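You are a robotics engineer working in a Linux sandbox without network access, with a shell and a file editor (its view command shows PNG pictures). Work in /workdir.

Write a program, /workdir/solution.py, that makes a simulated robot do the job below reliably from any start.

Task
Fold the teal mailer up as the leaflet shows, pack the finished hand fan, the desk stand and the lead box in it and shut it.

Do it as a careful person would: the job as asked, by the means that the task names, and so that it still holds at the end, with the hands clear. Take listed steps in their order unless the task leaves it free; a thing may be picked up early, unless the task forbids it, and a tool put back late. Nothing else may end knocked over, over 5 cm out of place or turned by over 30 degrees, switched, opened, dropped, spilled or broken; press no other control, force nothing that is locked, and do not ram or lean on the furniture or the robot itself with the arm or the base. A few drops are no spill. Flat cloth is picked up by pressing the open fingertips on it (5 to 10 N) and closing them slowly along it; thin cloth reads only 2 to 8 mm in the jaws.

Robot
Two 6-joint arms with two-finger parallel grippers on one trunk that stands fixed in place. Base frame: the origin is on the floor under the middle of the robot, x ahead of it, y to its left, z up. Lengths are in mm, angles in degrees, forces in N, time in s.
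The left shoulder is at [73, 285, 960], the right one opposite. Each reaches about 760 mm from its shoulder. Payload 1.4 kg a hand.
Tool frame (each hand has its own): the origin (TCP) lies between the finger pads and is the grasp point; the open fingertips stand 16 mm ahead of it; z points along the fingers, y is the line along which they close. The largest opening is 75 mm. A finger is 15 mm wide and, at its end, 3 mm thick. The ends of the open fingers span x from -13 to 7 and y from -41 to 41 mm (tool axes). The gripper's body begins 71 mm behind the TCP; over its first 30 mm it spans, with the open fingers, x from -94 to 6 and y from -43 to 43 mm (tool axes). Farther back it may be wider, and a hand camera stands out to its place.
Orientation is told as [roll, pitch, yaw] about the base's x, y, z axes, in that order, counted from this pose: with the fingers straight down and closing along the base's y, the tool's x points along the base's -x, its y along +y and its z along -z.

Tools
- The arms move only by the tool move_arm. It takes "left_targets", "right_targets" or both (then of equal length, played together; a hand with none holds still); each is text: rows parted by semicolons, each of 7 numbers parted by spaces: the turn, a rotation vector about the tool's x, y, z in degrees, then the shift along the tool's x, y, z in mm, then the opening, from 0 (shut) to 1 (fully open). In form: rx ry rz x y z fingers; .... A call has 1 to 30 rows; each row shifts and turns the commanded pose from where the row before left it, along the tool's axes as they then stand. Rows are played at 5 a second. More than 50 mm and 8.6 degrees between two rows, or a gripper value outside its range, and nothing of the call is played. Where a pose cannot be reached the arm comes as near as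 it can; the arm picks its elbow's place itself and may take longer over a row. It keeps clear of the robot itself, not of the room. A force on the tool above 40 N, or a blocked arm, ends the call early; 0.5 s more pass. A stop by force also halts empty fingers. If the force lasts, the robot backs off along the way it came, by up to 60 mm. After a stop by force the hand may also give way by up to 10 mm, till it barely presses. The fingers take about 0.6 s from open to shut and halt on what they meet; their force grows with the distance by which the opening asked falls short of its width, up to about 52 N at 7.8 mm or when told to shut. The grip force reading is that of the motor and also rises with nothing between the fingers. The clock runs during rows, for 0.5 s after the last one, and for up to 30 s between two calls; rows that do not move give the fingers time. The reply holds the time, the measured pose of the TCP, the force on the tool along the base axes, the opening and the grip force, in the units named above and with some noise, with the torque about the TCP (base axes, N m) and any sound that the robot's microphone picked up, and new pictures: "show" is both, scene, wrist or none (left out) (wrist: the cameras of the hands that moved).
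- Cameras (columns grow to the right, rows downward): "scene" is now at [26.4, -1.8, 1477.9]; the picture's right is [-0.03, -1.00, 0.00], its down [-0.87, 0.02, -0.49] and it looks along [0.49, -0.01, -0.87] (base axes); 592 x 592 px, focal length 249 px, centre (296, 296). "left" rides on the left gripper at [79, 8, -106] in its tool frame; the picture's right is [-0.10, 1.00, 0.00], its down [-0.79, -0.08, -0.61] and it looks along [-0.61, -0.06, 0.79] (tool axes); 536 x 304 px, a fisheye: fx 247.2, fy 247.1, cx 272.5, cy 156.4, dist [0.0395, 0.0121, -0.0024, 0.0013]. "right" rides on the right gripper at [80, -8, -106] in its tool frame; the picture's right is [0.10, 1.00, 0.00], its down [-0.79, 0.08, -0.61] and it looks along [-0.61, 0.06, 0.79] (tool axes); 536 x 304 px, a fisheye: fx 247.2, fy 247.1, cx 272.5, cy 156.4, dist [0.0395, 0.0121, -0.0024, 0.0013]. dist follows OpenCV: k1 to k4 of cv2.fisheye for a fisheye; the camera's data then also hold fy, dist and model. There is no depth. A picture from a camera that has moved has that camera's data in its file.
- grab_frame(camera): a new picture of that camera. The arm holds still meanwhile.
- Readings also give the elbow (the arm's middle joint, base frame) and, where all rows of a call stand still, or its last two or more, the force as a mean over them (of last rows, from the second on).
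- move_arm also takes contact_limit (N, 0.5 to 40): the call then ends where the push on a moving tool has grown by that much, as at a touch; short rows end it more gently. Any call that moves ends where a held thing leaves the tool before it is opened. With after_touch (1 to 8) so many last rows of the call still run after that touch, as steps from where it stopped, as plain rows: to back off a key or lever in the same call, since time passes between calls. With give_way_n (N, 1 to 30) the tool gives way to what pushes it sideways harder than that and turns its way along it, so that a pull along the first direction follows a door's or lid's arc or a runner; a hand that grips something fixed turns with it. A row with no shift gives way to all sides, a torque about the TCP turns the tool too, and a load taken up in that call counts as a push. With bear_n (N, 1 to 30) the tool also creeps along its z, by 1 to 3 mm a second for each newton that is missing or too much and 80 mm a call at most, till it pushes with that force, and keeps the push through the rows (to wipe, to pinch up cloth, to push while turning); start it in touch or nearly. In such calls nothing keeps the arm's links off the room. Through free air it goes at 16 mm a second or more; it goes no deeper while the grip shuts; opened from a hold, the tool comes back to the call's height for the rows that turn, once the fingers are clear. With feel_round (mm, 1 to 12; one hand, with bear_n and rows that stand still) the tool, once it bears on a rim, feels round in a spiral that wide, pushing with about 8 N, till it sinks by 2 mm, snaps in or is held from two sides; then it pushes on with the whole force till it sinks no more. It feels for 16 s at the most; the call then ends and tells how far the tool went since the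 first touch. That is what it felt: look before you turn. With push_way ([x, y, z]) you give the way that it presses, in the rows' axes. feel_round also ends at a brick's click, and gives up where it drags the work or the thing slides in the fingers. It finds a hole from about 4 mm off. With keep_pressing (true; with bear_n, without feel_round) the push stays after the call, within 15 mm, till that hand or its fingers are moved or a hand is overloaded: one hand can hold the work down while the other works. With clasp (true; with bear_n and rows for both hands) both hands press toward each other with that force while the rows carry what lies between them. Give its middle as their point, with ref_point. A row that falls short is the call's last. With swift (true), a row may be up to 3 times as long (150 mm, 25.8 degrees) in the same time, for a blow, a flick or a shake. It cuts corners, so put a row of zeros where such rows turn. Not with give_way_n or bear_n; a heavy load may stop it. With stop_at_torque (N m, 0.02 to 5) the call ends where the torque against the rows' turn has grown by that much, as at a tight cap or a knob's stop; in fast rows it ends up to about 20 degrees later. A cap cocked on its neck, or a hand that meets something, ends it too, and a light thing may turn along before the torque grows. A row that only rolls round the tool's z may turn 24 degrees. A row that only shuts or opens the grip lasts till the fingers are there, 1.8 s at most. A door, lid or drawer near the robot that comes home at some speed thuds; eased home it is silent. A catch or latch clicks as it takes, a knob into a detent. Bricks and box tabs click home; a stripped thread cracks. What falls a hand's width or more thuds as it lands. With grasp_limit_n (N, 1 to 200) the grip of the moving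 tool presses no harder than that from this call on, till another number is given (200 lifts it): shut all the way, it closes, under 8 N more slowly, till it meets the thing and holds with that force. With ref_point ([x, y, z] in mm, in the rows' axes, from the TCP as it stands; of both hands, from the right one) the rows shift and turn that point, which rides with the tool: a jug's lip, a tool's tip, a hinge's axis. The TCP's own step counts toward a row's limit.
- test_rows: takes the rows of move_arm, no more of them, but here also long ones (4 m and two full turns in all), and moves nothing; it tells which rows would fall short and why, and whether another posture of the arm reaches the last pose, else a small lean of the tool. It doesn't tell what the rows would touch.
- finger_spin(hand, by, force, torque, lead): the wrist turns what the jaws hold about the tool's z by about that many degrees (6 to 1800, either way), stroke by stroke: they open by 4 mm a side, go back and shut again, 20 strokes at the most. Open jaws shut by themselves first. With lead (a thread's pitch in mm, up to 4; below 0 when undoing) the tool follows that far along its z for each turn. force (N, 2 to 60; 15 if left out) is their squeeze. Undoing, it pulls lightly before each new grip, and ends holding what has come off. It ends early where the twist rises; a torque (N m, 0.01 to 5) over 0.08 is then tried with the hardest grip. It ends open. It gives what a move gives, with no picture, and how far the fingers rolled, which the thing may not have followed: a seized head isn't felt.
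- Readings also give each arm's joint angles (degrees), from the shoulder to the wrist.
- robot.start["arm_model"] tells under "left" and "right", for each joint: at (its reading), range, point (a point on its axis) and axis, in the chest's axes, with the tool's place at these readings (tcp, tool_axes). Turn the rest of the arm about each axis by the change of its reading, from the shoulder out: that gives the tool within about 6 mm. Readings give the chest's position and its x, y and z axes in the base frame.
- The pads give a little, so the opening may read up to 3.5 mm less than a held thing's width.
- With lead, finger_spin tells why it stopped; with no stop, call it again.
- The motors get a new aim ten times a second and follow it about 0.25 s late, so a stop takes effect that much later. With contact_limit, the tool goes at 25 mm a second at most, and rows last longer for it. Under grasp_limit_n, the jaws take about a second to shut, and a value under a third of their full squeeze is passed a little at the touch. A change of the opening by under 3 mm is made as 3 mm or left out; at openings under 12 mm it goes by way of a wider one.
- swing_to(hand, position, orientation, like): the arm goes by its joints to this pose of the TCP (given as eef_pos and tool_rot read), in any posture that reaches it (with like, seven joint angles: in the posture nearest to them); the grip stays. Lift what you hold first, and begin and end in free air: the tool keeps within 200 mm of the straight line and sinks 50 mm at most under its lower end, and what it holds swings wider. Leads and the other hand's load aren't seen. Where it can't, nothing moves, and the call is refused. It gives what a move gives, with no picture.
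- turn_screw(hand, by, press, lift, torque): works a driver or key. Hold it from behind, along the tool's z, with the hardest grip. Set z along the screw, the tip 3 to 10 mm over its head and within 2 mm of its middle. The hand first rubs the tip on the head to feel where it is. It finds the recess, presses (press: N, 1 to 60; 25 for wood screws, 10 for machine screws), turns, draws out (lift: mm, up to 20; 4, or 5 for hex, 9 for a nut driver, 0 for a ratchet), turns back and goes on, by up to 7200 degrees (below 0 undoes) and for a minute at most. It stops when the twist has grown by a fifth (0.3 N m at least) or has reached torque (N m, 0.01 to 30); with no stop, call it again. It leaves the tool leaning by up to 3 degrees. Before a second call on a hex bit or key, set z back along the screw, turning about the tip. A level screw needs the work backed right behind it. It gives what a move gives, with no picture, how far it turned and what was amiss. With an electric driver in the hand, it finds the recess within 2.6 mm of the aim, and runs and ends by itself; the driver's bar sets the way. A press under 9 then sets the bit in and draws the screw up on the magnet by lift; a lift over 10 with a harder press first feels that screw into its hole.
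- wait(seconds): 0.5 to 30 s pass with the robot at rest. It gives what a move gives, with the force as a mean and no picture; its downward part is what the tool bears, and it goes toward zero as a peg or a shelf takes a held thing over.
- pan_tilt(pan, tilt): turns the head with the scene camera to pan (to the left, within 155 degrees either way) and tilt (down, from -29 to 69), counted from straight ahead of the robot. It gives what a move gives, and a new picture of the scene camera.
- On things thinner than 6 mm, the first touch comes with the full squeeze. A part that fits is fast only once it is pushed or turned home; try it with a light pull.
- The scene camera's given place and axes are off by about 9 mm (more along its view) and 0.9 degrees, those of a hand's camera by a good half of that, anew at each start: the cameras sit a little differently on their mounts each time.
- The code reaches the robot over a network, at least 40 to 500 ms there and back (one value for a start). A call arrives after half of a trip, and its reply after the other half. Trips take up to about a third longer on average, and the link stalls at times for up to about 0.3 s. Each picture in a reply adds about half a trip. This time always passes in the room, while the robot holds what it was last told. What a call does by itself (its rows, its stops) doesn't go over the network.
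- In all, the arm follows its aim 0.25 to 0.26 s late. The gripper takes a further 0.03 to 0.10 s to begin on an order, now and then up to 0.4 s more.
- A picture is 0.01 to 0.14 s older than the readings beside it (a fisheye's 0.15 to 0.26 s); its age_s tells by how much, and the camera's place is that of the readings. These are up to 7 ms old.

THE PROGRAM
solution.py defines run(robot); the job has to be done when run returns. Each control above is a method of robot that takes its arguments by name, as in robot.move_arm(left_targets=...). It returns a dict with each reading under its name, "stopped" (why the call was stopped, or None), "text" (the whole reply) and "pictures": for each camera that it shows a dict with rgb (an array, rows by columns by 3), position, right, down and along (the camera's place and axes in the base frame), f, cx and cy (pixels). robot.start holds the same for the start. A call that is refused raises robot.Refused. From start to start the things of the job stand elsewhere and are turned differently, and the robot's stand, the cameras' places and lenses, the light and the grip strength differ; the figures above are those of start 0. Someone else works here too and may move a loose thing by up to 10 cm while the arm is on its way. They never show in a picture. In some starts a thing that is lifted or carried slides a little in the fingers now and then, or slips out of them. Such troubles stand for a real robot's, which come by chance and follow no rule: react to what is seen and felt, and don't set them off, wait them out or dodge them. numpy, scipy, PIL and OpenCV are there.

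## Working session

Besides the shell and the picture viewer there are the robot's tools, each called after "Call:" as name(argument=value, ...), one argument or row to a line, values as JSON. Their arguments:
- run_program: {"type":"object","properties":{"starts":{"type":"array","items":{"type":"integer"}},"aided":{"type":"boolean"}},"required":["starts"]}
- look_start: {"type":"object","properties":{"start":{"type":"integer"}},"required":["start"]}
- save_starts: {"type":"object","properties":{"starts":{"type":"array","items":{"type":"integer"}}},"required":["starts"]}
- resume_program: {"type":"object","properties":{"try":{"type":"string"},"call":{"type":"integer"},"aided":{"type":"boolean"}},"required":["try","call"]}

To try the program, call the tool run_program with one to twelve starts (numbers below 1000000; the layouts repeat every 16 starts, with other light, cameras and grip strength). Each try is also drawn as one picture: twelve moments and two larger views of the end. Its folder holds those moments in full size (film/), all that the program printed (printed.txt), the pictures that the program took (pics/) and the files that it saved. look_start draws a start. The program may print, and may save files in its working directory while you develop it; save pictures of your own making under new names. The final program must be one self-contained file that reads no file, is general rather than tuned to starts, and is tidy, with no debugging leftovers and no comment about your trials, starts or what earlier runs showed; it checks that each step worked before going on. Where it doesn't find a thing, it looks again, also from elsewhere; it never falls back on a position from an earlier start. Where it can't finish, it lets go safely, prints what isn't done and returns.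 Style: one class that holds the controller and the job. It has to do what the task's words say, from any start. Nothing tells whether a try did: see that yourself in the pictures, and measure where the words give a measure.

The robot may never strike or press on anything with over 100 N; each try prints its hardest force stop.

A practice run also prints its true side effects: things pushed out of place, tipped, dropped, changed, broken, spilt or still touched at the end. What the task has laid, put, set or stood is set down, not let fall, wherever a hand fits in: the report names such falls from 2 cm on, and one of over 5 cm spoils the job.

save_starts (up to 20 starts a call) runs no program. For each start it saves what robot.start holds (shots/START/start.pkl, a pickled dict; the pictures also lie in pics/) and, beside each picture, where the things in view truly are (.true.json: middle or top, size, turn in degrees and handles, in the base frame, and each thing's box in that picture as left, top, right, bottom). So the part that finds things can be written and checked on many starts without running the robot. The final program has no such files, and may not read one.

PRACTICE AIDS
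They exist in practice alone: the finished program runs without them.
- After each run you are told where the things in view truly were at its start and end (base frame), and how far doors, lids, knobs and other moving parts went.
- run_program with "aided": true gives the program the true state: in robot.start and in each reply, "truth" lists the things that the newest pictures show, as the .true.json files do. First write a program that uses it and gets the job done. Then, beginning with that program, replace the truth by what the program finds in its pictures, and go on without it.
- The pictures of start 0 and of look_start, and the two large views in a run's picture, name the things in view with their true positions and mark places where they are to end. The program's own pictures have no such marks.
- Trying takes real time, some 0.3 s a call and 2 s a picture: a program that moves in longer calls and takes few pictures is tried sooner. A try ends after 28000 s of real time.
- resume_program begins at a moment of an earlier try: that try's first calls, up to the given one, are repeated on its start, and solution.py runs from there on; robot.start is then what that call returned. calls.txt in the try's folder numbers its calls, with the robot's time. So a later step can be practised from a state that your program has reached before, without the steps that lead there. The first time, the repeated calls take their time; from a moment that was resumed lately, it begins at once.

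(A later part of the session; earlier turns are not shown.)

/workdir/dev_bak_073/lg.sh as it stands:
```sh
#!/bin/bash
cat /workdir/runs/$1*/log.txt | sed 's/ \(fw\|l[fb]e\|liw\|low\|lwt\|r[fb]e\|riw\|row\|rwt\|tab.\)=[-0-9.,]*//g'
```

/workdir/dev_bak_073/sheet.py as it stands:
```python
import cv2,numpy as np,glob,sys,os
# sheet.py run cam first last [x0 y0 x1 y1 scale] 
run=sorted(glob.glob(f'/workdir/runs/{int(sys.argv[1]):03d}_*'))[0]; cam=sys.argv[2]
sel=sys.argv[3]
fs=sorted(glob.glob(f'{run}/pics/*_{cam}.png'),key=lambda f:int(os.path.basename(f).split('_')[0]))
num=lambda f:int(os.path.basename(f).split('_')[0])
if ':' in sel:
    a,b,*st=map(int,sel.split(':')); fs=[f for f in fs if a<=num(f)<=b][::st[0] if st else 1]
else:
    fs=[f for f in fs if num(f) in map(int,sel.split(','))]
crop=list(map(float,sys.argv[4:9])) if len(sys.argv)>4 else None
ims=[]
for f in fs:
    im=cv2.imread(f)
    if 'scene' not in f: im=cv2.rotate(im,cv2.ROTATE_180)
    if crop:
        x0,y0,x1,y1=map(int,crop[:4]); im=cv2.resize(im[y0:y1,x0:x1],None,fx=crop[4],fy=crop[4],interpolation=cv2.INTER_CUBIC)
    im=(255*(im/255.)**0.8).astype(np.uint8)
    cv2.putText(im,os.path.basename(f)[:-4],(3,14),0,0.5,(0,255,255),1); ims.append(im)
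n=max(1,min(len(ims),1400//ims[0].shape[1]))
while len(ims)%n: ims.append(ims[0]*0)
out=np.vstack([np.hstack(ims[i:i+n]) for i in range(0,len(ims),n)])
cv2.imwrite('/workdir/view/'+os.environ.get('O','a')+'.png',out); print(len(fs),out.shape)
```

View /workdir/runs/083_start3/film.png

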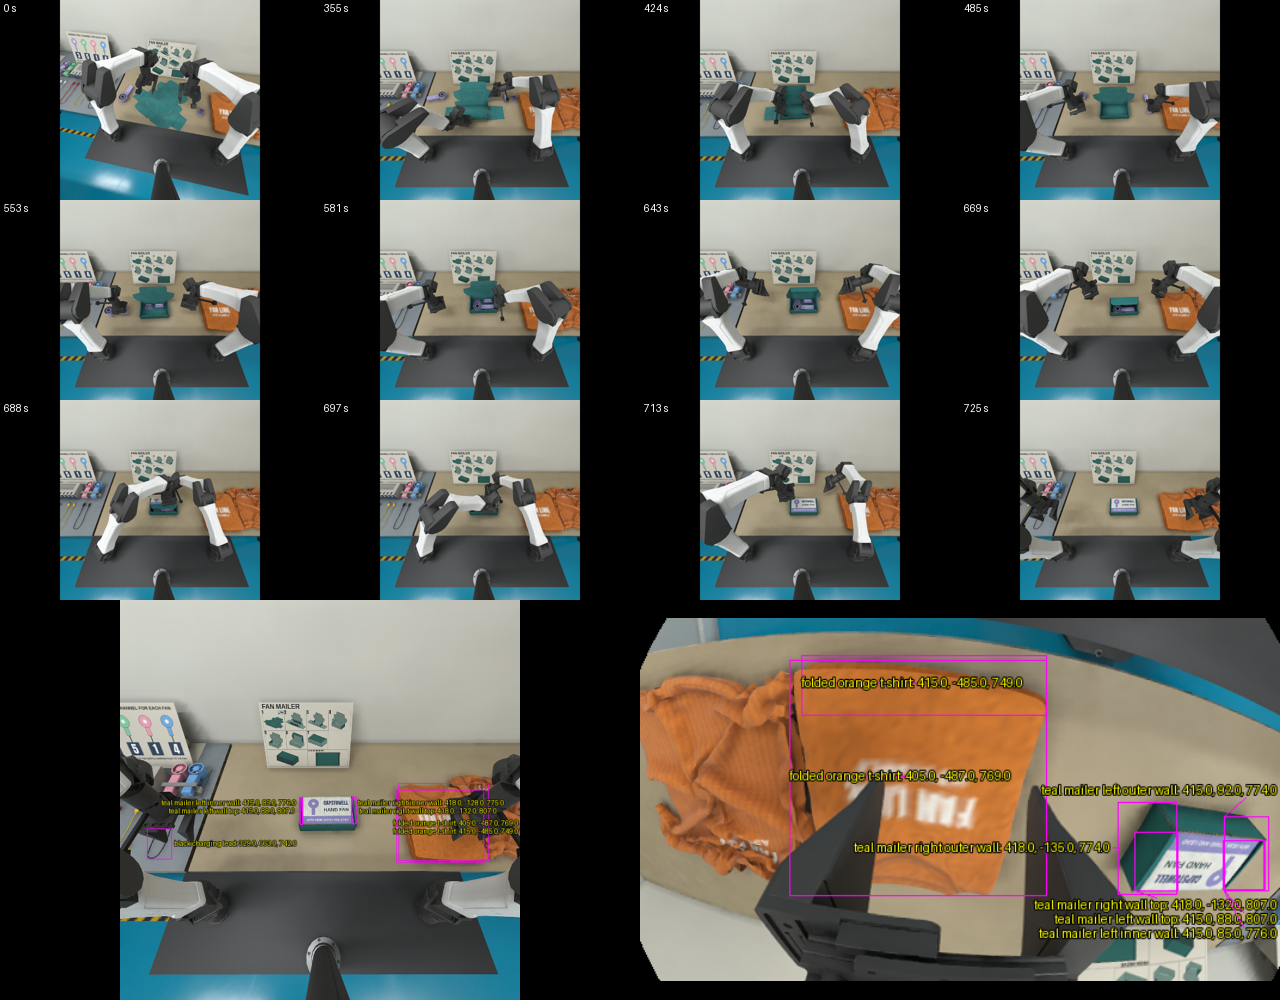

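```bash
cd /workdir; cat dev/lg.sh; for s in 14 5; do echo "--- $s"; awk '/MARK pack_things/{p=1} p' runs/083_start$s/log.txt | sed -E 's/ (liw|riw|low|row|lwt|rwt|lfe|rfe|lbe|rbe|bw|fw)=-?[0-9]+//g; s/tab[lr]=[-0-9.,]+//g; s/ +/ /g' | cut -c1-190 | head -48; done
```

```text
#!/bin/bash
# lg.sh RUNPREFIX [tail n] [grep pattern]
for d in $(ls -d /workdir/runs/$1 2>/dev/null || ls -d /workdir/runs/$1*); do echo "#### $(basename $d)"; 
cat $d/log.txt | grep -E "${3:-.}" | tail -${2:-1000} | sed -E 's/ +/ /g; s/\[ /[/g; s/(-?[0-9]+)\.[0-9]? /\1 /g; s/(-?[0-9]+)\.[0-9]? ?\]/\1]/g; s/ r=[0-9.]+//; s/ 74[0-9] / /' | { if [ -n "$S" ]; then sed -E 's/ (fw|l[fb]e|liw|low|lwt|r[fb]e|riw|row|rwt|tab.)=[-0-9.,]*//g'; else cat; fi; } | cut -c1-${W:-190}; done
--- 14
== MARK pack_things call 417 t 609.4
 locate[419] d= [1.6 1.8] 0.2 q 0.68 0.04 
[423 619s] side wall: r [ -29.8 -110. 38.6] e=[ 0.2 0. -1.4] r=0.6 F=[-0.7 -0.2 -0.4] o=8.8 | box 379 -47 742 -1 0 l=2 
 locate[426] d= [ 1.9 -0.1] -0.6 q 0.5 0.03 
 locate[429] d= [2. 0.2] -0.4 q 0.49 0.03 lid=2+2 flap=-1-0
[433 635s] flap: l [ 52.8 57.9 211.4] e=[-1.9 -0.1 -3.5] r=0.4 F=[-3.6 1.1 -0.5] o=2.1 | box 433 -24 742 2 0 l=3 
[436 644s] held: l [ 88.1 60.2 178.3] e=[ 1.8 2.2 -1.5] r=0.6 F=[-4.2 -0.8 4.4] o=2.1 | box 433 -24 741 2 0 l=-13 tf=116 
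 locate[440] d= [2.6 0.1] -0.0 q 0.5 0.03 lid=0+3 flap=67-0
== MARK flap call 442 t 661.8
 locate[444] d= [2.7 0.7] 0.2 q 0.63 0.04 left_wing=-0+1 right_wing=-1-4 lid=0+2
[448 673s] wings: l [ 65.3 122.9 144.5] e=[-1.4 -2.5 -2.1] r=1.0 F=[-1.9 -1.3 1.6] o=2.1 | box 438 -23 741 2 0 lwing=8 rwing=8 tf=67 
 r [ 66.3 -122.6 142. ] e=[-0.5 2.8 -4.6] r=0.6 F=[-2. 3.4 1.4] o=2.1
[452 682s] held: l [ 35.4 97.6 137.4] e=[-3.8 -1.4 -8.7] r=1.8 F=[-1.7 5.5 1.2] o=23.2 | box 426 -21 741 1 0 lwing=100 rwing=79 tf=67 
 r [ 37.7 -100.8 138.7] e=[-1.5 -1.8 -7.3] r=2.0 F=[-2. -6.5 1.2] o=23.4
 locate[455] d= [2.5 1.2] 0.4 q 0.63 0.04 left_wing=54+3 right_wing=43+5 lid=-1+5
== MARK wings call 455 t 687.8
[458 696s] in: l [ 24.4 89.8 151.9] e=[ -5.4 -12.1 2.1] r=1.6 F=[-3.8 0.7 -0.4] o=55.4 | box 384 -37 741 -3 0 lwing=56 rwing=43 tf=67 
 r [ 24.4 -89. 153.6] e=[-5.4 13. 3.8] r=2.0 F=[-4.8 0. 0. ] o=55.5
[460 699s] 20: l [-10.4 88. 134.4] e=[-16.4 -13.9 -0.7] r=3.9 F=[ 3.1 0.6 -0.8] o=39.3 | box 356 -48 741 -9 0 lwing=54 rwing=43 tf=67 
 r [ -6.3 -88. 134.6] e=[-12.3 13.9 -0.5] r=3.3 F=[ 3.4 -0.5 -0.3] o=39.4
[462 701s] 42: l [-40. 90.8 101.2] e=[-24.7 -11. -7.1] r=5.3 F=[ 2.7 0.7 -1.2] o=39.3 | box 331 -50 741 -17 0 lwing=54 rwing=43 tf=67 
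 r [-33.5 -89.9 103.2] e=[-18.2 11.9 -5.1] r=4.7 F=[ 2.4 -1.7 0.1] o=39.4
[465 707s] 66: l [-40.5 93.5 62.1] e=[-15.6 -1.6 -11.3] r=3.0 F=[ 1. -0.3 1.7] o=39.3 | box 321 -47 741 -21 0 lwing=54 l=8 rwing=40 tf=67 
 r [-34.3 -81.5 84. ] e=[-9.4 13.5 10.6] r=4.5 F=[-2.4 -2.1 12.4] o=39.4
 locate[468] d= [1.3 1.3] 0.3 q 0.56 0.05 left_wing=54+6 right_wing=42+10 lid=-1+8 flap=60+7
== MARK wings in call 468 t 714.9
BAD wings in: left lid wing 54.2
BAD wings in: right lid wing 42.5
BAD wings in: lid -1.3
 locate[470] d= [1.2 1.5] 0.1 q 0.57 0.05 
 locate[471] d= [ 3.7 -1. ] 1.1 q 0.56 0.03 lid=-1-2 flap=60+7
[472 717s] side view: l [-10. 217.5 112.4] e=[-0.3 1. -2.6] r=0.2 F=[0.4 1. 1.5] o=75.0 | box 326 -46 741 -19 0 lwing=54 rwing=42 tf=60 
[475 729s] A: l [-37.6 10.5 153.7] e=[-3. 10.5 -0.1] r=2.4 F=[0.2 0.6 1.1] o=54.0 | box 331 -44 741 -43 0 lwing=53 l=2 rwing=46 tf=99 
[481 736s] 47 [116. 47.] [71.9 -7.4 36.1] [ 0.5 -1.2 -1. 1.5 -1.2 1.5]: l [-41. 5.4 113.9] e=[-3.4 5.4 1.5] r=2.2 F=[-3.4 3.9 1.1] o=50.7 | box 332 -39 745 -45 3 lwing=53 l=-5 rwing=49 tf=13
[486 740s] 53 [113. 53.] [71.3 -6.7 36.2] [ 1.2 -0.8 -1. 1.8 -3. 0.1]: l [-42.8 -2.1 100.8] e=[-0.9 -2.1 -0.3] r=1.2 F=[-2.2 3. 1.1] o=50.9 | box 332 -39 742 -45 0 l=-5 rwing=44 tf=136 
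[491 743s] 60 [111. 58.] [72.4 -6.7 36.3] [ 0.8 -1. -0.5 2.5 -1. 0.7]: l [-43.9 -0.4 91.8] e=[ 1.3 -0.4 2.5] r=0.5 F=[-3.2 1.5 1.7] o=50.7 | box 331 -38 742 -45 0 l=-5 tf=126 
[496 747s] 66 [114. 66.] [72.5 -6.2 36. ] [ 1.3 -0.5 -0.2 2.6 -2.8 0.7]: l [-49.1 -0.3 77.2] e=[-2.2 -0.3 -0. ] r=0.4 F=[-1.4 2.9 2. ] o=50.9 | box 330 -38 741 -45 0 tf=123 
[499 750s] 72 [111. 71.] [72.6 -6.2 36.1] [ 1.3 -0.5 -0.2 2.6 -1.7 0.7]: l [-46.9 -3.5 66.6] e=[ 0.5 -3.5 1.6] r=0.7 F=[ 1.5 -2.4 0. ] o=50.9 | box 330 -38 741 -45 0 l=-2 tf=116 
[501 752s] turned: l [-11.9 -0.9 78.8] e=[-9.3 -0.9 -7.8] r=1.5 F=[-3.7 1.4 0.8] o=71.5 | box 328 -38 742 -41 0 l=-5 tf=138 
[504 760s] pressed: l [-22.7 6.9 43.2] e=[-16.7 6.9 -25.4] r=3.9 F=[-0.6 1.5 -0.6] o=74.5 | box 328 -38 741 -40 0 lwing=53 
[507 766s] off: l [-22.7 131.1 206.8] e=[-5.5 1.1 -3.2] r=1.2 F=[ 2.1 -1.5 0.6] o=53.5 | box 330 -38 741 -40 0 lwing=53 rwing=43 tf=64 
 locate[509] d= [ 54.7 -35.8] 1.8 q 0.6 0.15 
 locate[510] d= [ 13. -28.5] 2.9 q 0.52 0.31 lid=-1+66 flap=64+23
[511 768s] side view: l [-105.6 205.8 112.3] e=[-0.2 -0.3 -2.7] r=0.4 F=[0.4 0.3 1.3] o=74.5 | box 330 -38 741 -40 0 lwing=53 rwing=43 tf=64 
 locate[517] d= [ 45.9 -45.1] 3.7 q 0.59 0.16 
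 locate[518] d= [ 11.9 -37.2] 3.9 q 0.5 0.16 lid=-1+50 flap=65+25
[519 791s] side view: l [-122.6 249.4 108.7] e=[-0.6 -1.6 -6.3] r=0.4 F=[ 2.2 0.8 -0.6] o=75.0 | box 325 -100 741 -57 0 lwing=53 rwing=43 tf=65 
 # 520 right hand out of reach, row 7 (row 7: the arm would meet the robot's body; short by 9.0 mm and 5.0 degrees)
--- 5
== MARK pack_things call 386 t 537.8
 locate[388] d= [1. 1.4] -0.8 q 0.67 0.05 
[392 547s] side wall: r [ -36.8 -114.4 35.4] e=[-6.8 -4.4 -4.6] r=1.5 F=[-2.6 -1.5 0.7] o=8.5 | box 384 45 741 1 0 l=2 
 locate[395] d= [ 2.2 -1.2] -0.8 q 0.57 0.04 
 locate[398] d= [ 2.1 -0.9] -0.8 q 0.57 0.04 lid=2+2 flap=-0-1
[402 563s] flap: l [ 55.6 57.2 214.9] e=[ 1.2 -0.8 0.1] r=0.1 F=[-0.9 1. 2.9] o=2.1 | box 430 -19 742 4 0 l=2 tf=2 
[405 572s] held: l [ 88. 58. 180.7] e=[ 1.7 -0. 0.9] r=0.4 F=[-4.2 -1.3 2. ] o=2.1 | box 429 -20 741 4 0 l=-12 tf=116 
 locate[409] d= [ 2.1 -0.8] -0.5 q 0.49 0.04 lid=1+3 flap=66-0
== MARK flap call 411 t 588.9
 locate[413] d= [1.7 0.1] -0.7 q 0.63 0.05 left_wing=-1+3 right_wing=0+2 lid=1+4
[417 599s] wings: l [ 61.7 123.9 144. ] e=[-2.2 -1.9 -2.5] r=0.9 F=[-1.6 -0.5 0.9] o=2.1 | box 425 -20 741 3 0 lwing=8 rwing=8 tf=66 
 r [ 59.4 -127. 140.2] e=[-4.5 -1.2 -6.3] r=1.6 F=[-2.8 3.9 1.5] o=2.1
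[421 608s] held: l [ 35.3 95.4 138.9] e=[-3.9 -3.6 -7.2] r=1.6 F=[-0.2 5.7 0.8] o=23.0 | box 419 -18 741 2 0 lwing=111 rwing=88 tf=66 
 r [ 34.5 -100.1 141.1] e=[-4.7 -1.1 -5. ] r=1.5 F=[-2.9 -4.8 3.2] o=23.4
 locate[424] d= [ 1.6 -0.1] -0.6 q 0.61 0.05 left_wing=61+3 right_wing=47+5 lid=-1+5
== MARK wings call 424 t 613.3
[427 621s] in: l [ 25.7 91.3 152.1] e=[ -4.1 -10.7 2.3] r=1.4 F=[-3.6 1.2 0.7] o=55.0 | box 383 -35 741 -7 0 lwing=71 l=2 rwing=47 tf=66 
 r [ 20.7 -92.1 149.6] e=[-9. 9.8 -0.2] r=2.2 F=[-4.4 0.3 0.5] o=55.4
[429 623s] 20: l [ -9.8 89.5 135.4] e=[-15.8 -12.4 0.3] r=4.0 F=[ 3.2 0.8 -0.1] o=38.9 | box 358 -44 741 -11 0 lwing=69 l=2 rwing=47 tf=66 
 r [-11.6 -91.6 136.3] e=[-17.6 10.3 1.2] r=4.7 F=[ 2.5 0.5 -0.9] o=39.3
[431 625s] 42: l [-36.7 92.1 102.6] e=[-21.3 -9.7 -5.7] r=4.7 F=[ 1.6 -0.5 -0.5] o=38.9 | box 333 -45 741 -18 0 lwing=62 rwing=47 tf=66 
 r [-38.9 -93.7 102.8] e=[-23.6 8.1 -5.4] r=5.4 F=[ 2. -0.7 0. ] o=39.3
[434 631s] 66: l [-37.2 94.9 60.9] e=[-12.3 -0.1 -12.5] r=2.3 F=[ 0.2 -0. 0.6] o=39.1 | box 322 -44 741 -23 0 lwing=66 l=8 rwing=42 tf=66 
 r [-44. -89. 75.2] e=[-19.1 6. 1.8] r=4.6 F=[-2. -1.9 10.8] o=39.3
 locate[437] d= [ 0.5 -1. ] -0.5 q 0.55 0.05 left_wing=61+7 right_wing=47+10 lid=-1+10 flap=61+5
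== MARK wings in call 437 t 639.0
BAD wings in: left lid wing 61.3
BAD wings in: right lid wing 47.1
BAD wings in: lid -1.4
 locate[439] d= [ 0.2 -0.9] -0.8 q 0.55 0.05 
 locate[440] d= [ 2.6 -1.8] -0.3 q 0.66 0.03 lid=-1+9 flap=61+5
[441 642s] side view: l [ -9. 216.4 113.1] e=[ 2.5 1.4 -1.9] r=0.4 F=[-2.3 -0.2 0.2] o=75.0 | box 324 -43 741 -21 0 lwing=61 rwing=47 tf=61 
[444 654s] A: l [-43.7 4.6 148.8] e=[-9. 4.6 -5.1] r=2.5 F=[-0.4 0.5 1.7] o=53.9 | box 324 -42 741 -24 0 lwing=61 l=4 rwing=48 tf=95 
[450 660s] 47 [118. 47.] [ 70.8 -13.6 34.2] [ 0.4 -1.8 -1. 1.3 -1.9 0.5]: l [-44.1 4. 113.9] e=[-6.5 4. 1.4] r=1.6 F=[-2.8 1.1 -0.9] o=50.5 | box 320 -37 741 -27 0 lwing=61 l=-4 rwing=47 tf=
[455 664s] 53 [110. 53.] [ 72. -13.6 34.2] [ 0.8 -0.7 -0.6 2.6 -1.7 0.5]: l [-40.1 -2.3 101.5] e=[ 1.8 -2.3 0.4] r=0.3 F=[-2.9 1.2 1.4] o=50.7 | box 320 -37 742 -28 0 lwing=61 l=-4 rwing=46 
[457 665s] 60 [115. 60.] [ 72.5 -13.6 34.3] [ 0.8 -0.7 -0.6 2.6 -1.7 0.5]: l [-48.4 0.7 87.8] e=[-3.3 0.7 -1.5] r=1.3 F=[ 0.7 -1. 0.8] o=50.5 | box 320 -37 741 -28 0 lwing=61 l=-3 rwing=46 t
[459 666s] 66 [110. 65.] [ 72.2 -13.6 34.3] [ 0.8 -0.7 -0.6 2.6 -1.7 0.5]: l [-45. -1. 77.4] e=[ 2. -1. 0.1] r=0.5 F=[ 1.5 -1.2 -0.5] o=50.8 | box 320 -37 742 -27 0 lwing=61 l=-2 rwing=45 tf
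[464 670s] 72 [112. 71.] [ 72.4 -13.5 34.4] [ 1.1 -0.6 0.4 3.2 -2.3 0.5]: l [-47.2 -2.4 67.2] e=[ 0.2 -2.4 2.2] r=0.4 F=[-0.7 1.6 -0.4] o=50.8 | box 320 -37 742 -27 0 l=-2 rwing=45 tf=82 
[466 673s] turned: l [-5.3 2.7 76.4] e=[ -2.7 2.7 -10.2] r=1.0 F=[-2.4 2. -0.2] o=71.8 | box 315 -34 741 -27 0 rwing=43 tf=81 
[469 680s] pressed: l [-14.4 5.5 45.9] e=[ -8.4 5.5 -22.6] r=2.4 F=[ 0.2 -0. 0.5] o=74.8 | box 315 -34 741 -27 0 rwing=43 tf=81 
[472 686s] off: l [-17. 131.6 205.5] e=[-4.7 1.6 -4.5] r=1.3 F=[ 2.1 -0.6 0.9] o=53.8 | box 318 -34 741 -25 0 lwing=61 rwing=41 tf=64 
 locate[474] d= [ 65.4 -25.3] 2.6 q 0.64 0.15 
 locate[475] d= [ 20.6 -20. ] 4.2 q 0.59 0.19 lid=-1+62 flap=64+17
[476 688s] side view: l [-30.3 220.5 111.8] e=[-0.2 0.9 -3.2] r=0.4 F=[ 0.4 -0.2 0.8] o=74.8 | box 318 -34 741 -25 0 lwing=61 rwing=41 
[479 698s] A: l [-68.8 5.1 101.6] e=[-9.9 4.2 -9.3] r=2.8 F=[ 1. -1.5 -0.7] o=53.8 | box 316 -51 741 -36 0 lwing=61 tf=82 
[484 703s] 67 [113. 66.] [ 64.9 -13. 34.6] [ 1. -1.1 0.2 3.6 -2.2 0.9]: l [-47.7 0.6 76.1] e=[-0.5 0.6 1.4] r=0.2 F=[-2. 2. 0.1] o=50.8 | box 327 -50 741 -35 0 rwing=59 tf=79 
[489 706s] 68 [115. 68.] [ 68.4 -13. 34.7] [ 0.8 -1.1 0.6 3.6 -1.6 0.9]: l [-50.3 5.1 71.8] e=[-3.1 5.1 -0.5] r=1.2 F=[-2.3 0.6 0.3] o=50.8 | box 327 -50 741 -35 0 lwing=61 tf=79 
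[491 708s] 70 [113. 70.] [ 72.3 -13. 34.7] [ 0.8 -1.1 0.6 3.6 -1.6 0.9]: l [-48.6 3.4 68.9] e=[-1.2 3.4 -1. ] r=0.7 F=[ 1.4 -1.3 0. ] o=50.8 | box 327 -50 741 -35 0 tf=79 
```

```bash
cd /workdir; cat > dev/f.sh <<'EOF'
#!/bin/bash
# f.sh RUNDIR FROM TO [drop-regex] : log between two patterns, short
awk -v a="$2" -v b="$3" '$0~a{p=1} p{print} p&&$0~b{exit}' /workdir/runs/$1/log.txt | sed -E "s/ (${4:-liw|riw|low|row|lwt|rwt|lfe|rfe|lbe|rbe|bw|fw|tabl|tabr})=[-0-9.,]+//g; s/ +/ /g; s/\[ /[/g; s/(-?[0-9]+)\.[0-9]? /\1 /g; s/(-?[0-9]+)\.[0-9]? ?\]/\1]/g; s/ r=[0-9.]+//; s/ 74[0-2] / /" | cut -c1-${W:-170}
EOF
chmod +x dev/f.sh; for s in 3 12 7 1 2; do echo "--- $s"; dev/f.sh 083_start$s "MARK flap" "MARK wings in" | grep -v "^ r \[" ; done
```

```text
--- 3
== MARK flap call 430 t 619.2
 locate[432] d= [1 -1] -0 q 0.64 0.05 left_wing=-1+2 right_wing=1+2 lid=1+3
[436 629s] wings: l [63 125 145] e=[-0 -0 -0] F=[-2 -1 2] o=2 | box 440 -21 2 0 lwing=8 rwing=9 tf=67 
[440 638s] held: l [39 96 139] e=[0 -2 -6] F=[-1 5 0 ] o=23 | box 436 -20 1 0 lwing=105 rwing=109 tf=67 
 locate[443] d= [1 -2] -0 q 0.63 0.05 left_wing=58+4 right_wing=60+4 lid=-0+5
== MARK wings call 443 t 643.3
[446 651s] in: l [25 94 150 ] e=[-4 -7 0] F=[-4 1 -0] o=55 | box 435 -21 2 0 lwing=107 l=-2 rwing=108 tf=67 
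[448 653s] 20: l [-7 93 136] e=[-13 -8 1] F=[2 2 -0] o=39 | box 415 -23 2 0 lwing=111 l=9 rwing=116 tf=67 
[450 656s] 42: l [-30 92 107] e=[-14 -9 -0] F=[3 2 2 ] o=39 | box 412 -23 2 0 lwing=113 l=33 rwing=119 tf=67 
[453 661s] 66: l [-35 92 66] e=[-10 -2 -7 ] F=[0 0 2] o=39 | box 412 -23 2 0 lwing=113 l=61 rwing=118 tf=67 
 locate[456] d= [0 -1] 0 q 0.62 0.04 left_wing=85+3 right_wing=84+3 lid=28+4 flap=66-0
== MARK wings in call 456 t 669.2
--- 12
== MARK flap call 437 t 607.6
 locate[439] d= [1 0] -0 q 0.63 0.06 left_wing=-0+2 right_wing=-1+1 lid=-0+3
[443 618s] wings: l [63 123 147 ] e=[-1 -2 0] F=[-1 -1 1] o=2 | box 435 -21 1 0 lwing=8 rwing=8 tf=67 
[447 627s] held: l [36 96 141] e=[-3 -2 -4] F=[-0 6 1] o=22 | box 428 -20 1 0 lwing=102 rwing=101 tf=67 
 locate[450] d= [0 0] 0 q 0.62 0.05 left_wing=56+4 right_wing=54+5 lid=-1+5
== MARK wings call 450 t 631.9
[453 640s] in: l [24 94 152] e=[-5 -7 2] F=[-5 2 0] o=54 | box 427 -21 1 0 lwing=106 rwing=107 tf=67 
[455 642s] 20: l [-8 94 138] e=[-14 -7 3] F=[3 2 0] o=39 | box 407 -22 2 0 lwing=111 l=11 rwing=112 tf=67 
[457 644s] 42: l [-31 93 109] e=[-15 -7 1] F=[2 3 1] o=39 | box 407 -22 2 0 lwing=112 l=35 rwing=113 tf=67 
[460 650s] 66: l [-35 93 69] e=[-10 -1 -3] F=[-0 2 3] o=39 | box 408 -21 2 0 lwing=113 l=61 rwing=115 tf=67 
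 locate[463] d= [0 0] -0 q 0.63 0.05 left_wing=86+2 right_wing=86+2 lid=29+4 flap=67+0
== MARK wings in call 463 t 657.7
--- 7
== MARK flap call 426 t 801.1
 locate[428] d= [-0 -1] 0 q 0.67 0.05 left_wing=0+2 right_wing=0+2 lid=1+4
[432 814s] wings: l [61 123 147] e=[-2 -2 1] F=[-2 -1 1] o=2 | box 435 -16 2 0 lwing=8 rwing=9 tf=66 
[436 824s] held: l [35 96 140] e=[-3 -2 -5] F=[-1 6 0] o=22 | box 429 -18 2 0 lwing=99 rwing=110 tf=66 
 locate[439] d= [-0 -1] 0 q 0.65 0.04 left_wing=56+4 right_wing=62+4 lid=-0+5
== MARK wings call 439 t 830.4
[442 840s] in: l [23 93 150] e=[-6 -8 0] F=[-4 1 -0] o=55 | box 429 -17 2 0 lwing=108 rwing=108 tf=66 
[444 843s] 20: l [-10 93 138] e=[-16 -8 3] F=[3 2 1] o=39 | box 405 -18 3 0 lwing=116 l=8 rwing=113 tf=66 
[446 846s] 42: l [-32 91 109] e=[-17 -10 0] F=[2 3 1] o=39 | box 405 -18 3 0 lwing=118 l=33 rwing=114 tf=66 
[449 853s] 66: l [-39 91 67] e=[-14 -3 -6] F=[-0 1 3] o=39 | box 405 -18 3 0 lwing=118 l=62 rwing=114 tf=66 
 locate[452] d= [-1 -1] -0 q 0.64 0.04 left_wing=86+3 right_wing=86+3 lid=31+3 flap=66+1
== MARK wings in call 452 t 862.0
--- 1
== MARK flap call 440 t 610.0
 locate[442] d= [1 -0] -0 q 0.61 0.07 left_wing=-0+3 right_wing=3+1 lid=-0+4
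[446 620s] wings: l [63 124 147] e=[-0 -1 0] F=[-1 -1 1] o=2 | box 439 -17 1 0 lwing=9 rwing=8 tf=67 
[450 629s] held: l [37 94 141] e=[-2 -4 -5 ] F=[-2 6 0] o=23 | box 435 -17 0 0 lwing=110 l=2 rwing=108 tf=67 
 locate[453] d= [1 -0] -0 q 0.59 0.07 left_wing=59+5 right_wing=59+4 lid=-1+5
== MARK wings call 453 t 633.9
[456 642s] in: l [23 94 151] e=[-5 -7 1] F=[-5 1 0] o=55 | box 435 -18 1 0 lwing=107 rwing=110 tf=67 
[458 644s] 20: l [-7 93 136] e=[-13 -8 1] F=[2 3 0] o=39 | box 414 -19 1 0 lwing=111 l=10 rwing=116 tf=67 
[460 646s] 42: l [-32 93 108] e=[-16 -8 0] F=[2 2 1] o=39 | box 411 -19 0 0 lwing=113 l=34 rwing=118 tf=67 
[463 652s] 66: l [-36 92 67] e=[-11 -2 -5] F=[0 0 3] o=39 | box 413 -19 0 0 lwing=114 l=61 rwing=119 tf=67 
 locate[466] d= [0 -1] -0 q 0.59 0.06 left_wing=86+2 right_wing=86+3 lid=29+5 flap=67-1
== MARK wings in call 466 t 659.3
--- 2
== MARK flap call 456 t 764.2
 locate[458] d= [0 -1 ] 0 q 0.63 0.05 left_wing=3+1 right_wing=0+1 lid=0+4
[462 776s] wings: l [63 123 146] e=[-0 -2 0] F=[-1 -2 1 ] o=2 | box 429 -23 2 0 lwing=9 rwing=7 tf=67 
[466 786s] held: l [36 93 140] e=[-2 -5 -5] F=[-0 4 2] o=23 | box 424 -22 1 0 lwing=112 rwing=109 tf=67 
 locate[469] d= [1 -0] 0 q 0.63 0.05 left_wing=63+4 right_wing=61+4 lid=-1+5
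== MARK wings call 469 t 791.3
[472 800s] in: l [25 93 151] e=[-4 -8 1] F=[-4 1 -0] o=55 | box 424 -23 1 0 lwing=108 rwing=107 tf=67 
[474 803s] 20: l [-7 91 138] e=[-13 -10 3] F=[3 3 0] o=39 | box 405 -24 1 0 lwing=112 l=11 rwing=116 tf=67 
[476 805s] 42: l [-31 91 110] e=[-16 -10 2] F=[1 3 2] o=39 | box 402 -24 1 0 lwing=115 l=34 rwing=118 tf=67 
[479 812s] 66: l [-36 90 69] e=[-11 -4 -4] F=[-0 2 3] o=39 | box 404 -24 1 0 lwing=116 l=61 rwing=118 tf=67 
 locate[482] d= [0 -1] -0 q 0.63 0.05 left_wing=86+0 right_wing=86+2 lid=31+4 flap=67-0
== MARK wings in call 482 t 819.8
```

```bash
cd /workdir; cat dev/sheet.py; ls runs/083_start14/pics | wc -l; ls runs/083_start14/pics | sed -n '/^4[4-9]/p' | grep png | tr '\n' ' '; grep -nE "^ *(45[4-9]|46[0-2])" runs/083_start14/calls.txt | cut -c1-120
```

```text
import cv2,numpy as np,glob,sys,os
# sheet.py run cam first last [x0 y0 x1 y1 scale] 
run=sorted(glob.glob(f"/workdir/runs/{sys.argv[1]}*"))[0]; cam=sys.argv[2]
sel=sys.argv[3]
fs=sorted(glob.glob(f'{run}/pics/*_{cam}.png'),key=lambda f:int(os.path.basename(f).split('_')[0]))
num=lambda f:int(os.path.basename(f).split('_')[0])
if ':' in sel:
    a,b,*st=map(int,sel.split(':')); fs=[f for f in fs if a<=num(f)<=b][::st[0] if st else 1]
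else:
    fs=[f for f in fs if num(f) in map(int,sel.split(','))]
crop=list(map(float,sys.argv[4:9])) if len(sys.argv)>4 else None
ims=[]
for f in fs:
    im=cv2.imread(f)
    if 'scene' not in f: im=cv2.rotate(im,cv2.ROTATE_180)
    if crop:
        x0,y0,x1,y1=map(int,crop[:4]); im=cv2.resize(im[y0:y1,x0:x1],None,fx=crop[4],fy=crop[4],interpolation=cv2.INTER_CUBIC)
    im=(255*(im/255.)**0.8).astype(np.uint8)
    cv2.putText(im,os.path.basename(f)[:-4],(3,14),0,0.5,(0,255,255),1); ims.append(im)
n=max(1,min(len(ims),1400//ims[0].shape[1]))
while len(ims)%n: ims.append(ims[0]*0)
out=np.vstack([np.hstack(ims[i:i+n]) for i in range(0,len(ims),n)])
cv2.imwrite('/workdir/view/'+os.environ.get('O','a')+'.png',out); print(len(fs),out.shape)
426
443_scene.png 446_scene.png 449_scene.png 453_scene.png 456_scene.png 460_scene.png 464_scene.png 468_scene.png 472_scene.png 475_scene.png 478_scene.png 480_scene.png 482_scene.png 485_scene.png 488_scene.png 490_scene.png 491_left.png 492_scene.png 495_scene.png 454:454 687.8 s move_arm
455:455 687.9 s grab_frame
456:456 693.3 s move_arm
457:457 696.4 s move_arm
458:458 696.6 s grab_frame
459:459 698.8 s move_arm
460:460 699.0 s grab_frame
461:461 701.0 s move_arm
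462:462 701.1 s grab_frame
```

```bash
cd /workdir; for s in 3 12 7 1 2; do echo "--- $s"; W=150 dev/f.sh 083_start$s "MARK wings in" "MARK shut" "liw|riw|low|row|lwt|rwt|lfe|rfe|lbe|rbe|bw|fw|tabl|tabr|lwing|rwing" | sed -E 's/(\[[0-9]+ [0-9]+s\] [0-9]+ \[[^]]*\]) \[[^]]*\] \[[^]]*\]/\1/; s/ F=\[[^]]*\] o=[0-9]+//' | grep -v "MARK\|\] off\|side view"; done
```

```text
--- 3
 locate[458] d= [0 -1] -0 q 0.62 0.04 
 locate[459] d= [-0 -0] 0 q 0.76 0.04 lid=28-3 flap=66-3
[463 682s] A: l [-33 1 152] e=[1 1 -1] | box 415 -23 2 0 l=40 tf=67 
[469 688s] 47 [111 47]: l [-36 4 111] e=[0 4 -0] | box 419 -20 0 0 l=54 tf=121 
[474 691s] 53 [105 52]: l [-34 0 100] e=[7 0 -0] | box 420 -20 0 0 l=53 tf=124 
[479 695s] 60 [106 56]: l [-38 -3 93] e=[6 -3 3] | box 419 -21 0 0 l=56 tf=124 
[481 696s] 66 [110 64]: l [-45 0 80] e=[1 0 2] | box 419 -21 0 0 l=62 tf=124 
[483 697s] 72 [110 70]: l [-45 0 68] e=[2 0 3] | box 419 -21 0 0 l=68 tf=124 
[485 700s] turned: l [12 -1 94 ] e=[15 -1 7] | box 418 -22 1 0 l=65 tf=104 
[488 707s] pressed: l [4 1 66] e=[10 1 -1] | box 417 -22 1 0 l=91 tf=89 
 locate[493] d= [-0 -0] -0 q 0.19 0.04 
 locate[494] d= [-0 0] -0 q 0.47 0.03 lid=91+0 flap=89+1
--- 12
 locate[465] d= [0 0] -0 q 0.63 0.05 
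 locate[466] d= [0 -0] 0 q 0.83 0.05 lid=29+1 flap=67-2
[470 670s] A: l [-35 0 155 ] e=[-0 0 1] | box 410 -21 2 0 l=39 tf=67 
[476 676s] 47 [114 48]: l [-39 3 111] e=[-2 3 -0] | box 413 -20 1 0 l=54 tf=118 
[481 680s] 53 [106 52]: l [-36 0 100] e=[5 0 -0] | box 414 -19 0 0 l=56 tf=120 
[483 681s] 60 [111 58]: l [-44 3 90] e=[1 3 1] | box 414 -19 0 0 l=61 tf=120 
[488 684s] 66 [107 64]: l [-41 -4 79] e=[5 -4 2] | box 414 -20 1 0 l=66 tf=121 
[490 686s] 72 [111 71]: l [-46 0 67] e=[1 0 2] | box 414 -20 1 0 l=71 tf=121 
[492 688s] turned: l [9 -2 94] e=[12 -2 7] | box 413 -20 0 0 l=66 tf=103 
[495 696s] pressed: l [1 0 67] e=[7 0 -0] | box 413 -20 0 0 l=91 tf=89 
 locate[500] d= [-0 0] 0 q 0.17 0.05 
 locate[501] d= [1 0] 0 q 0.49 0.02 lid=91-1 flap=89+1
--- 7
 locate[454] d= [-0 -1] -0 q 0.64 0.04 
 locate[455] d= [0 -2 ] 0 q 0.82 0.04 lid=31-4 flap=66+2
[459 877s] A: l [-38 0 151] e=[-3 0 -2] | box 408 -16 3 0 l=42 tf=66 
[464 884s] 47 [114 48]: l [-40 -0 111] e=[-2 -0 -0] | box 409 -16 3 0 l=53 tf=126 
[469 890s] 53 [106 50]: l [-34 -0 103] e=[7 -0 2] | box 410 -15 2 0 l=52 tf=124 
[474 895s] 60 [110 58]: l [-42 1 91] e=[2 1 2 ] | box 410 -15 2 0 l=57 tf=126 
[476 897s] 66 [109 65]: l [-43 -0 78 ] e=[3 -0 0] | box 410 -15 2 0 l=64 tf=128 
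[478 900s] 72 [108 71]: l [-43 -0 66] e=[3 -0 1] | box 410 -15 2 0 l=70 tf=128 
[480 903s] turned: l [12 -1 96] e=[15 -1 10 ] | box 409 -16 2 0 l=64 tf=104 
[483 911s] pressed: l [3 1 69] e=[9 1 1] | box 409 -16 2 0 l=91 tf=89 
 locate[488] d= [-1 -0] 0 q 0 0.03 
 locate[489] d= [-2 -0] 0 q 0 0.02 lid=91-0 flap=89+1
--- 1
 locate[468] d= [0 -1] -0 q 0.59 0.06 
 locate[469] d= [1 -1] 0 q 0.83 0.05 lid=29-2 flap=67-3
[473 671s] A: l [-34 1 152] e=[0 1 -1] | box 417 -19 1 0 l=41 tf=67 
[479 677s] 47 [112 48]: l [-38 3 110] e=[-1 3 -1] | box 420 -18 0 0 l=55 tf=121 
[484 680s] 53 [107 52]: l [-36 0 100] e=[5 0 -0] | box 420 -18 0 0 l=58 tf=121 
[486 682s] 60 [112 59]: l [-44 4 89] e=[0 4 0] | box 420 -18 0 0 l=63 tf=121 
[489 684s] 66 [111 66]: l [-45 2 77 ] e=[1 2 -0] | box 421 -18 0 0 l=69 tf=122 
[494 687s] 72 [105 70]: l [-40 -4 69] e=[6 -4 4] | box 421 -19 0 0 l=71 tf=123 
[496 689s] turned: l [10 -2 93] e=[13 -2 7 ] | box 421 -19 0 0 l=68 tf=103 
[499 696s] pressed: l [2 1 68] e=[8 1 0 ] | box 420 -19 0 0 l=91 tf=89 
 locate[504] d= [0 -0] -0 q 0.15 0.05 
 locate[505] d= [1 0] -0 q 0 0.03 lid=91+1 flap=89+1
--- 2
 locate[484] d= [0 -1] -0 q 0.63 0.05 
 locate[485] d= [2 -2] 0 q 0.79 0.05 lid=31+3 flap=67-1
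[489 833s] A: l [-34 0 150] e=[0 0 -3] | box 407 -24 1 0 l=41 tf=69 
[495 840s] 47 [113 47]: l [-38 -0 111] e=[-1 -0 -1 ] | box 410 -21 -2 0 l=52 tf=112 
[500 845s] 53 [111 54]: l [-42 5 98] e=[-0 5 -2] | box 411 -22 -1 0 l=59 tf=116 
[502 846s] 60 [113 59]: l [-46 2 90] e=[-1 2 0] | box 411 -23 -1 0 l=63 tf=116 
[504 848s] 66 [113 65]: l [-47 2 78] e=[-0 2 1 ] | box 412 -23 -1 0 l=68 tf=116 
[506 850s] 72 [111 70]: l [-46 0 68] e=[0 0 3] | box 412 -23 0 0 l=71 tf=118 
[508 853s] turned: l [11 -2 92] e=[13 -2 6] | box 412 -24 -1 0 l=68 tf=103 
[511 861s] pressed: l [4 1 67] e=[10 1 -0] | box 412 -24 -1 0 l=91 tf=89 
 locate[516] d= [-0 -0] 0 q 0.17 0.04 
 locate[517] d= [2 -2] 0 q 0.47 0.02 lid=91-2 flap=89+1
```

```bash
cd /workdir; W=200 dev/f.sh 083_start10 "MARK back wall" "MARK end" "xx"
```

```text
== MARK back wall call 188 t 277.8
[191 284s] tipped: r [154 -114 80] e=[2 0 2] F=[-3 -0 0] o=2 | box 372 100 777 2 30 bw=66 rwing=25 
 locate[192] d= [3 -0] -0 q 0.95 0.03 floor=30+1 back=66-1
[196 293s] front pinch: l [-59 52 103] e=[11 -8 13] F=[0 -1 -0] o=2 | box 371 97 782 2 36 bw=72 fw=16 rwing=27 
 locate[199] d= [-0 0] -0 q 0.78 0.03 back=70-1 right_wing=4+3
[200 298s] down: l [-62 55 30 ] e=[3 -0 -5] F=[-0 -0 2] o=2 | box 366 104 1 0 bw=70 fw=88 rwing=4 
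[204 308s] fw 90: l [-64 54 29] e=[-3 -0 -0] F=[0 1 5] o=2 | box 367 105 2 0 bw=70 fw=90 rwing=4 
 locate[207] d= [-0 -0] -0 q 0.78 0.03 
== MARK fold_walls call 208 t 311.0
[211 318s] ear 1 137: r [34 -80 41] e=[6 2 9] F=[-1 -1 1] o=0 | box 378 100 2 0 bw=74 fw=88 rbe=126 rwing=4 
[213 319s] ear 1 158: r [48 -74 38 ] e=[8 -1 6 ] F=[-1 -1 1] o=0 | box 380 100 3 0 bw=70 fw=88 rbe=138 rwing=4 
[216 323s] ear 1: r [48 -74 37] e=[8 -1 5] F=[-2 -1 1] o=0 | box 380 100 3 0 bw=70 fw=88 rbe=138 rwing=4 
[218 326s] ear left: r [1 -181 97] e=[1 3 2] F=[-0 -0 -1] o=0 | box 380 100 3 0 bw=70 fw=88 rbe=79 rwing=4 
[221 332s] ear -1 152: r [-31 -81 42] e=[-3 1 -2] F=[-1 -2 0] o=0 | box 380 100 3 0 bw=70 fw=88 rbe=79 rfe=161 
[223 332s] ear -1 162: r [-38 -79 43] e=[-6 0 -1] F=[-0 -3 -0] o=0 | box 380 100 3 0 bw=70 fw=88 rbe=79 rfe=170 
[226 336s] ear -1: r [-40 -79 43 ] e=[-8 0 -2 ] F=[-1 -4 -0] o=0 | box 380 100 3 0 bw=70 fw=88 rbe=79 rfe=172 
[228 339s] ear left: r [2 -185 95] e=[2 -0 0] F=[1 0 0 ] o=0 | box 380 100 3 0 bw=70 fw=88 rbe=79 rfe=99 rwing=4 
 grip says [371 100 ] 0.1
 locate[231] d= [0 -0] -0 q 0.81 0.03 back=70+3 lid=0-2 right_wing=4-1
[235 348s] wing again: r [98 -115 113] e=[-0 0 0] F=[-2 -1 0] o=2 | box 378 99 1 0 bw=72 fw=69 rbe=79 rwing=5 
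[238 355s] dress: r [47 -115 119] e=[2 0 3] F=[3 0 0] o=2 | box 378 99 743 1 1 bw=92 fw=71 l=9 rbe=79 rfe=99 rwing=-3 
 locate[241] d= [0 -0] -0 q 0.79 0.04 back=82+2 lid=1-1
[242 362s] dressed: r [-1 -279 122] e=[-0 0 2] F=[0 0 0] o=0 | box 378 99 1 0 bw=82 fw=69 rfe=99 rwing=3 
[247 367s] under: r [-34 -229 15] e=[0 -1 3] F=[1 -0 0] o=0 | box 387 108 753 2 5 bw=81 fw=68 low=2 lwt=2 rbe=79 rfe=99 
[250 369s] lowered: r [-31 -226 18] e=[4 -4 -3] F=[2 -1 -0] o=0 | box 381 104 4 0 bw=80 fw=70 rbe=79 rfe=99 riw=7 row=9 rwt=7 
[252 372s] 65: r [-24 -143 109] e=[-2 -0 -0] F=[-0 -0 -2] o=0 | box 382 104 4 0 bw=78 fw=70 rbe=84 rfe=99 riw=6 rwing=3 row=69 rwt=7 
 grip says [385 100 ] 2.3
[256 376s] 90: r [-32 -95 91] e=[-11 -0 -2] F=[-3 -1 0] o=38 | box 386 101 3 0 bw=77 fw=89 rbe=94 rfe=99 riw=13 rwing=3 row=91 rwt=44 
[259 378s] over: r [-28 -94 74] e=[-5 7 -3] F=[-1 -0 2] o=74 | box 386 101 3 0 bw=78 fw=89 rbe=97 rfe=99 riw=36 rwing=3 row=90 rwt=62 
[262 380s] astride: r [-30 -109 51] e=[-7 -5 -4] F=[0 3 2] o=70 | box 386 101 3 0 bw=78 fw=89 rbe=89 rfe=99 riw=80 rwing=3 row=88 rwt=50 
[265 382s] closing: r [-26 -105 35] e=[-4 2 11] F=[-1 -0 9] o=23 | box 386 100 3 0 bw=79 fw=89 rbe=90 rfe=93 riw=113 rwing=3 row=90 rwt=43 tabr=81.4,10.6
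[267 384s] squeezed: r [-26 -109 35] e=[-4 0 11] F=[0 -0 9] o=15 | box 386 101 3 0 bw=80 fw=89 rbe=90 rfe=91 riw=117 rwing=3 row=90 rwt=50 tabr=92.9,5.7
Stopped: the right side wall does not roll over its ears. Not done: fold in the ears and the side walls; pack the desk stand, the lead box and the hand fan; tuck in the wings and the flap and shut the
[274 396s] end: l [-134 332 204] e=[-2 -2 0] F=[-1 -1 -0] o=74 | box 292 76 802 -3 70 fw=62 rwt=30 
 items {' fan': (218, 378, 22, 107, 0), 'tand': (241, -320, 13, 183, 0), ' box': (237, -252, 11, 3, 0)}
== MARK end call 274 t 396.2
```

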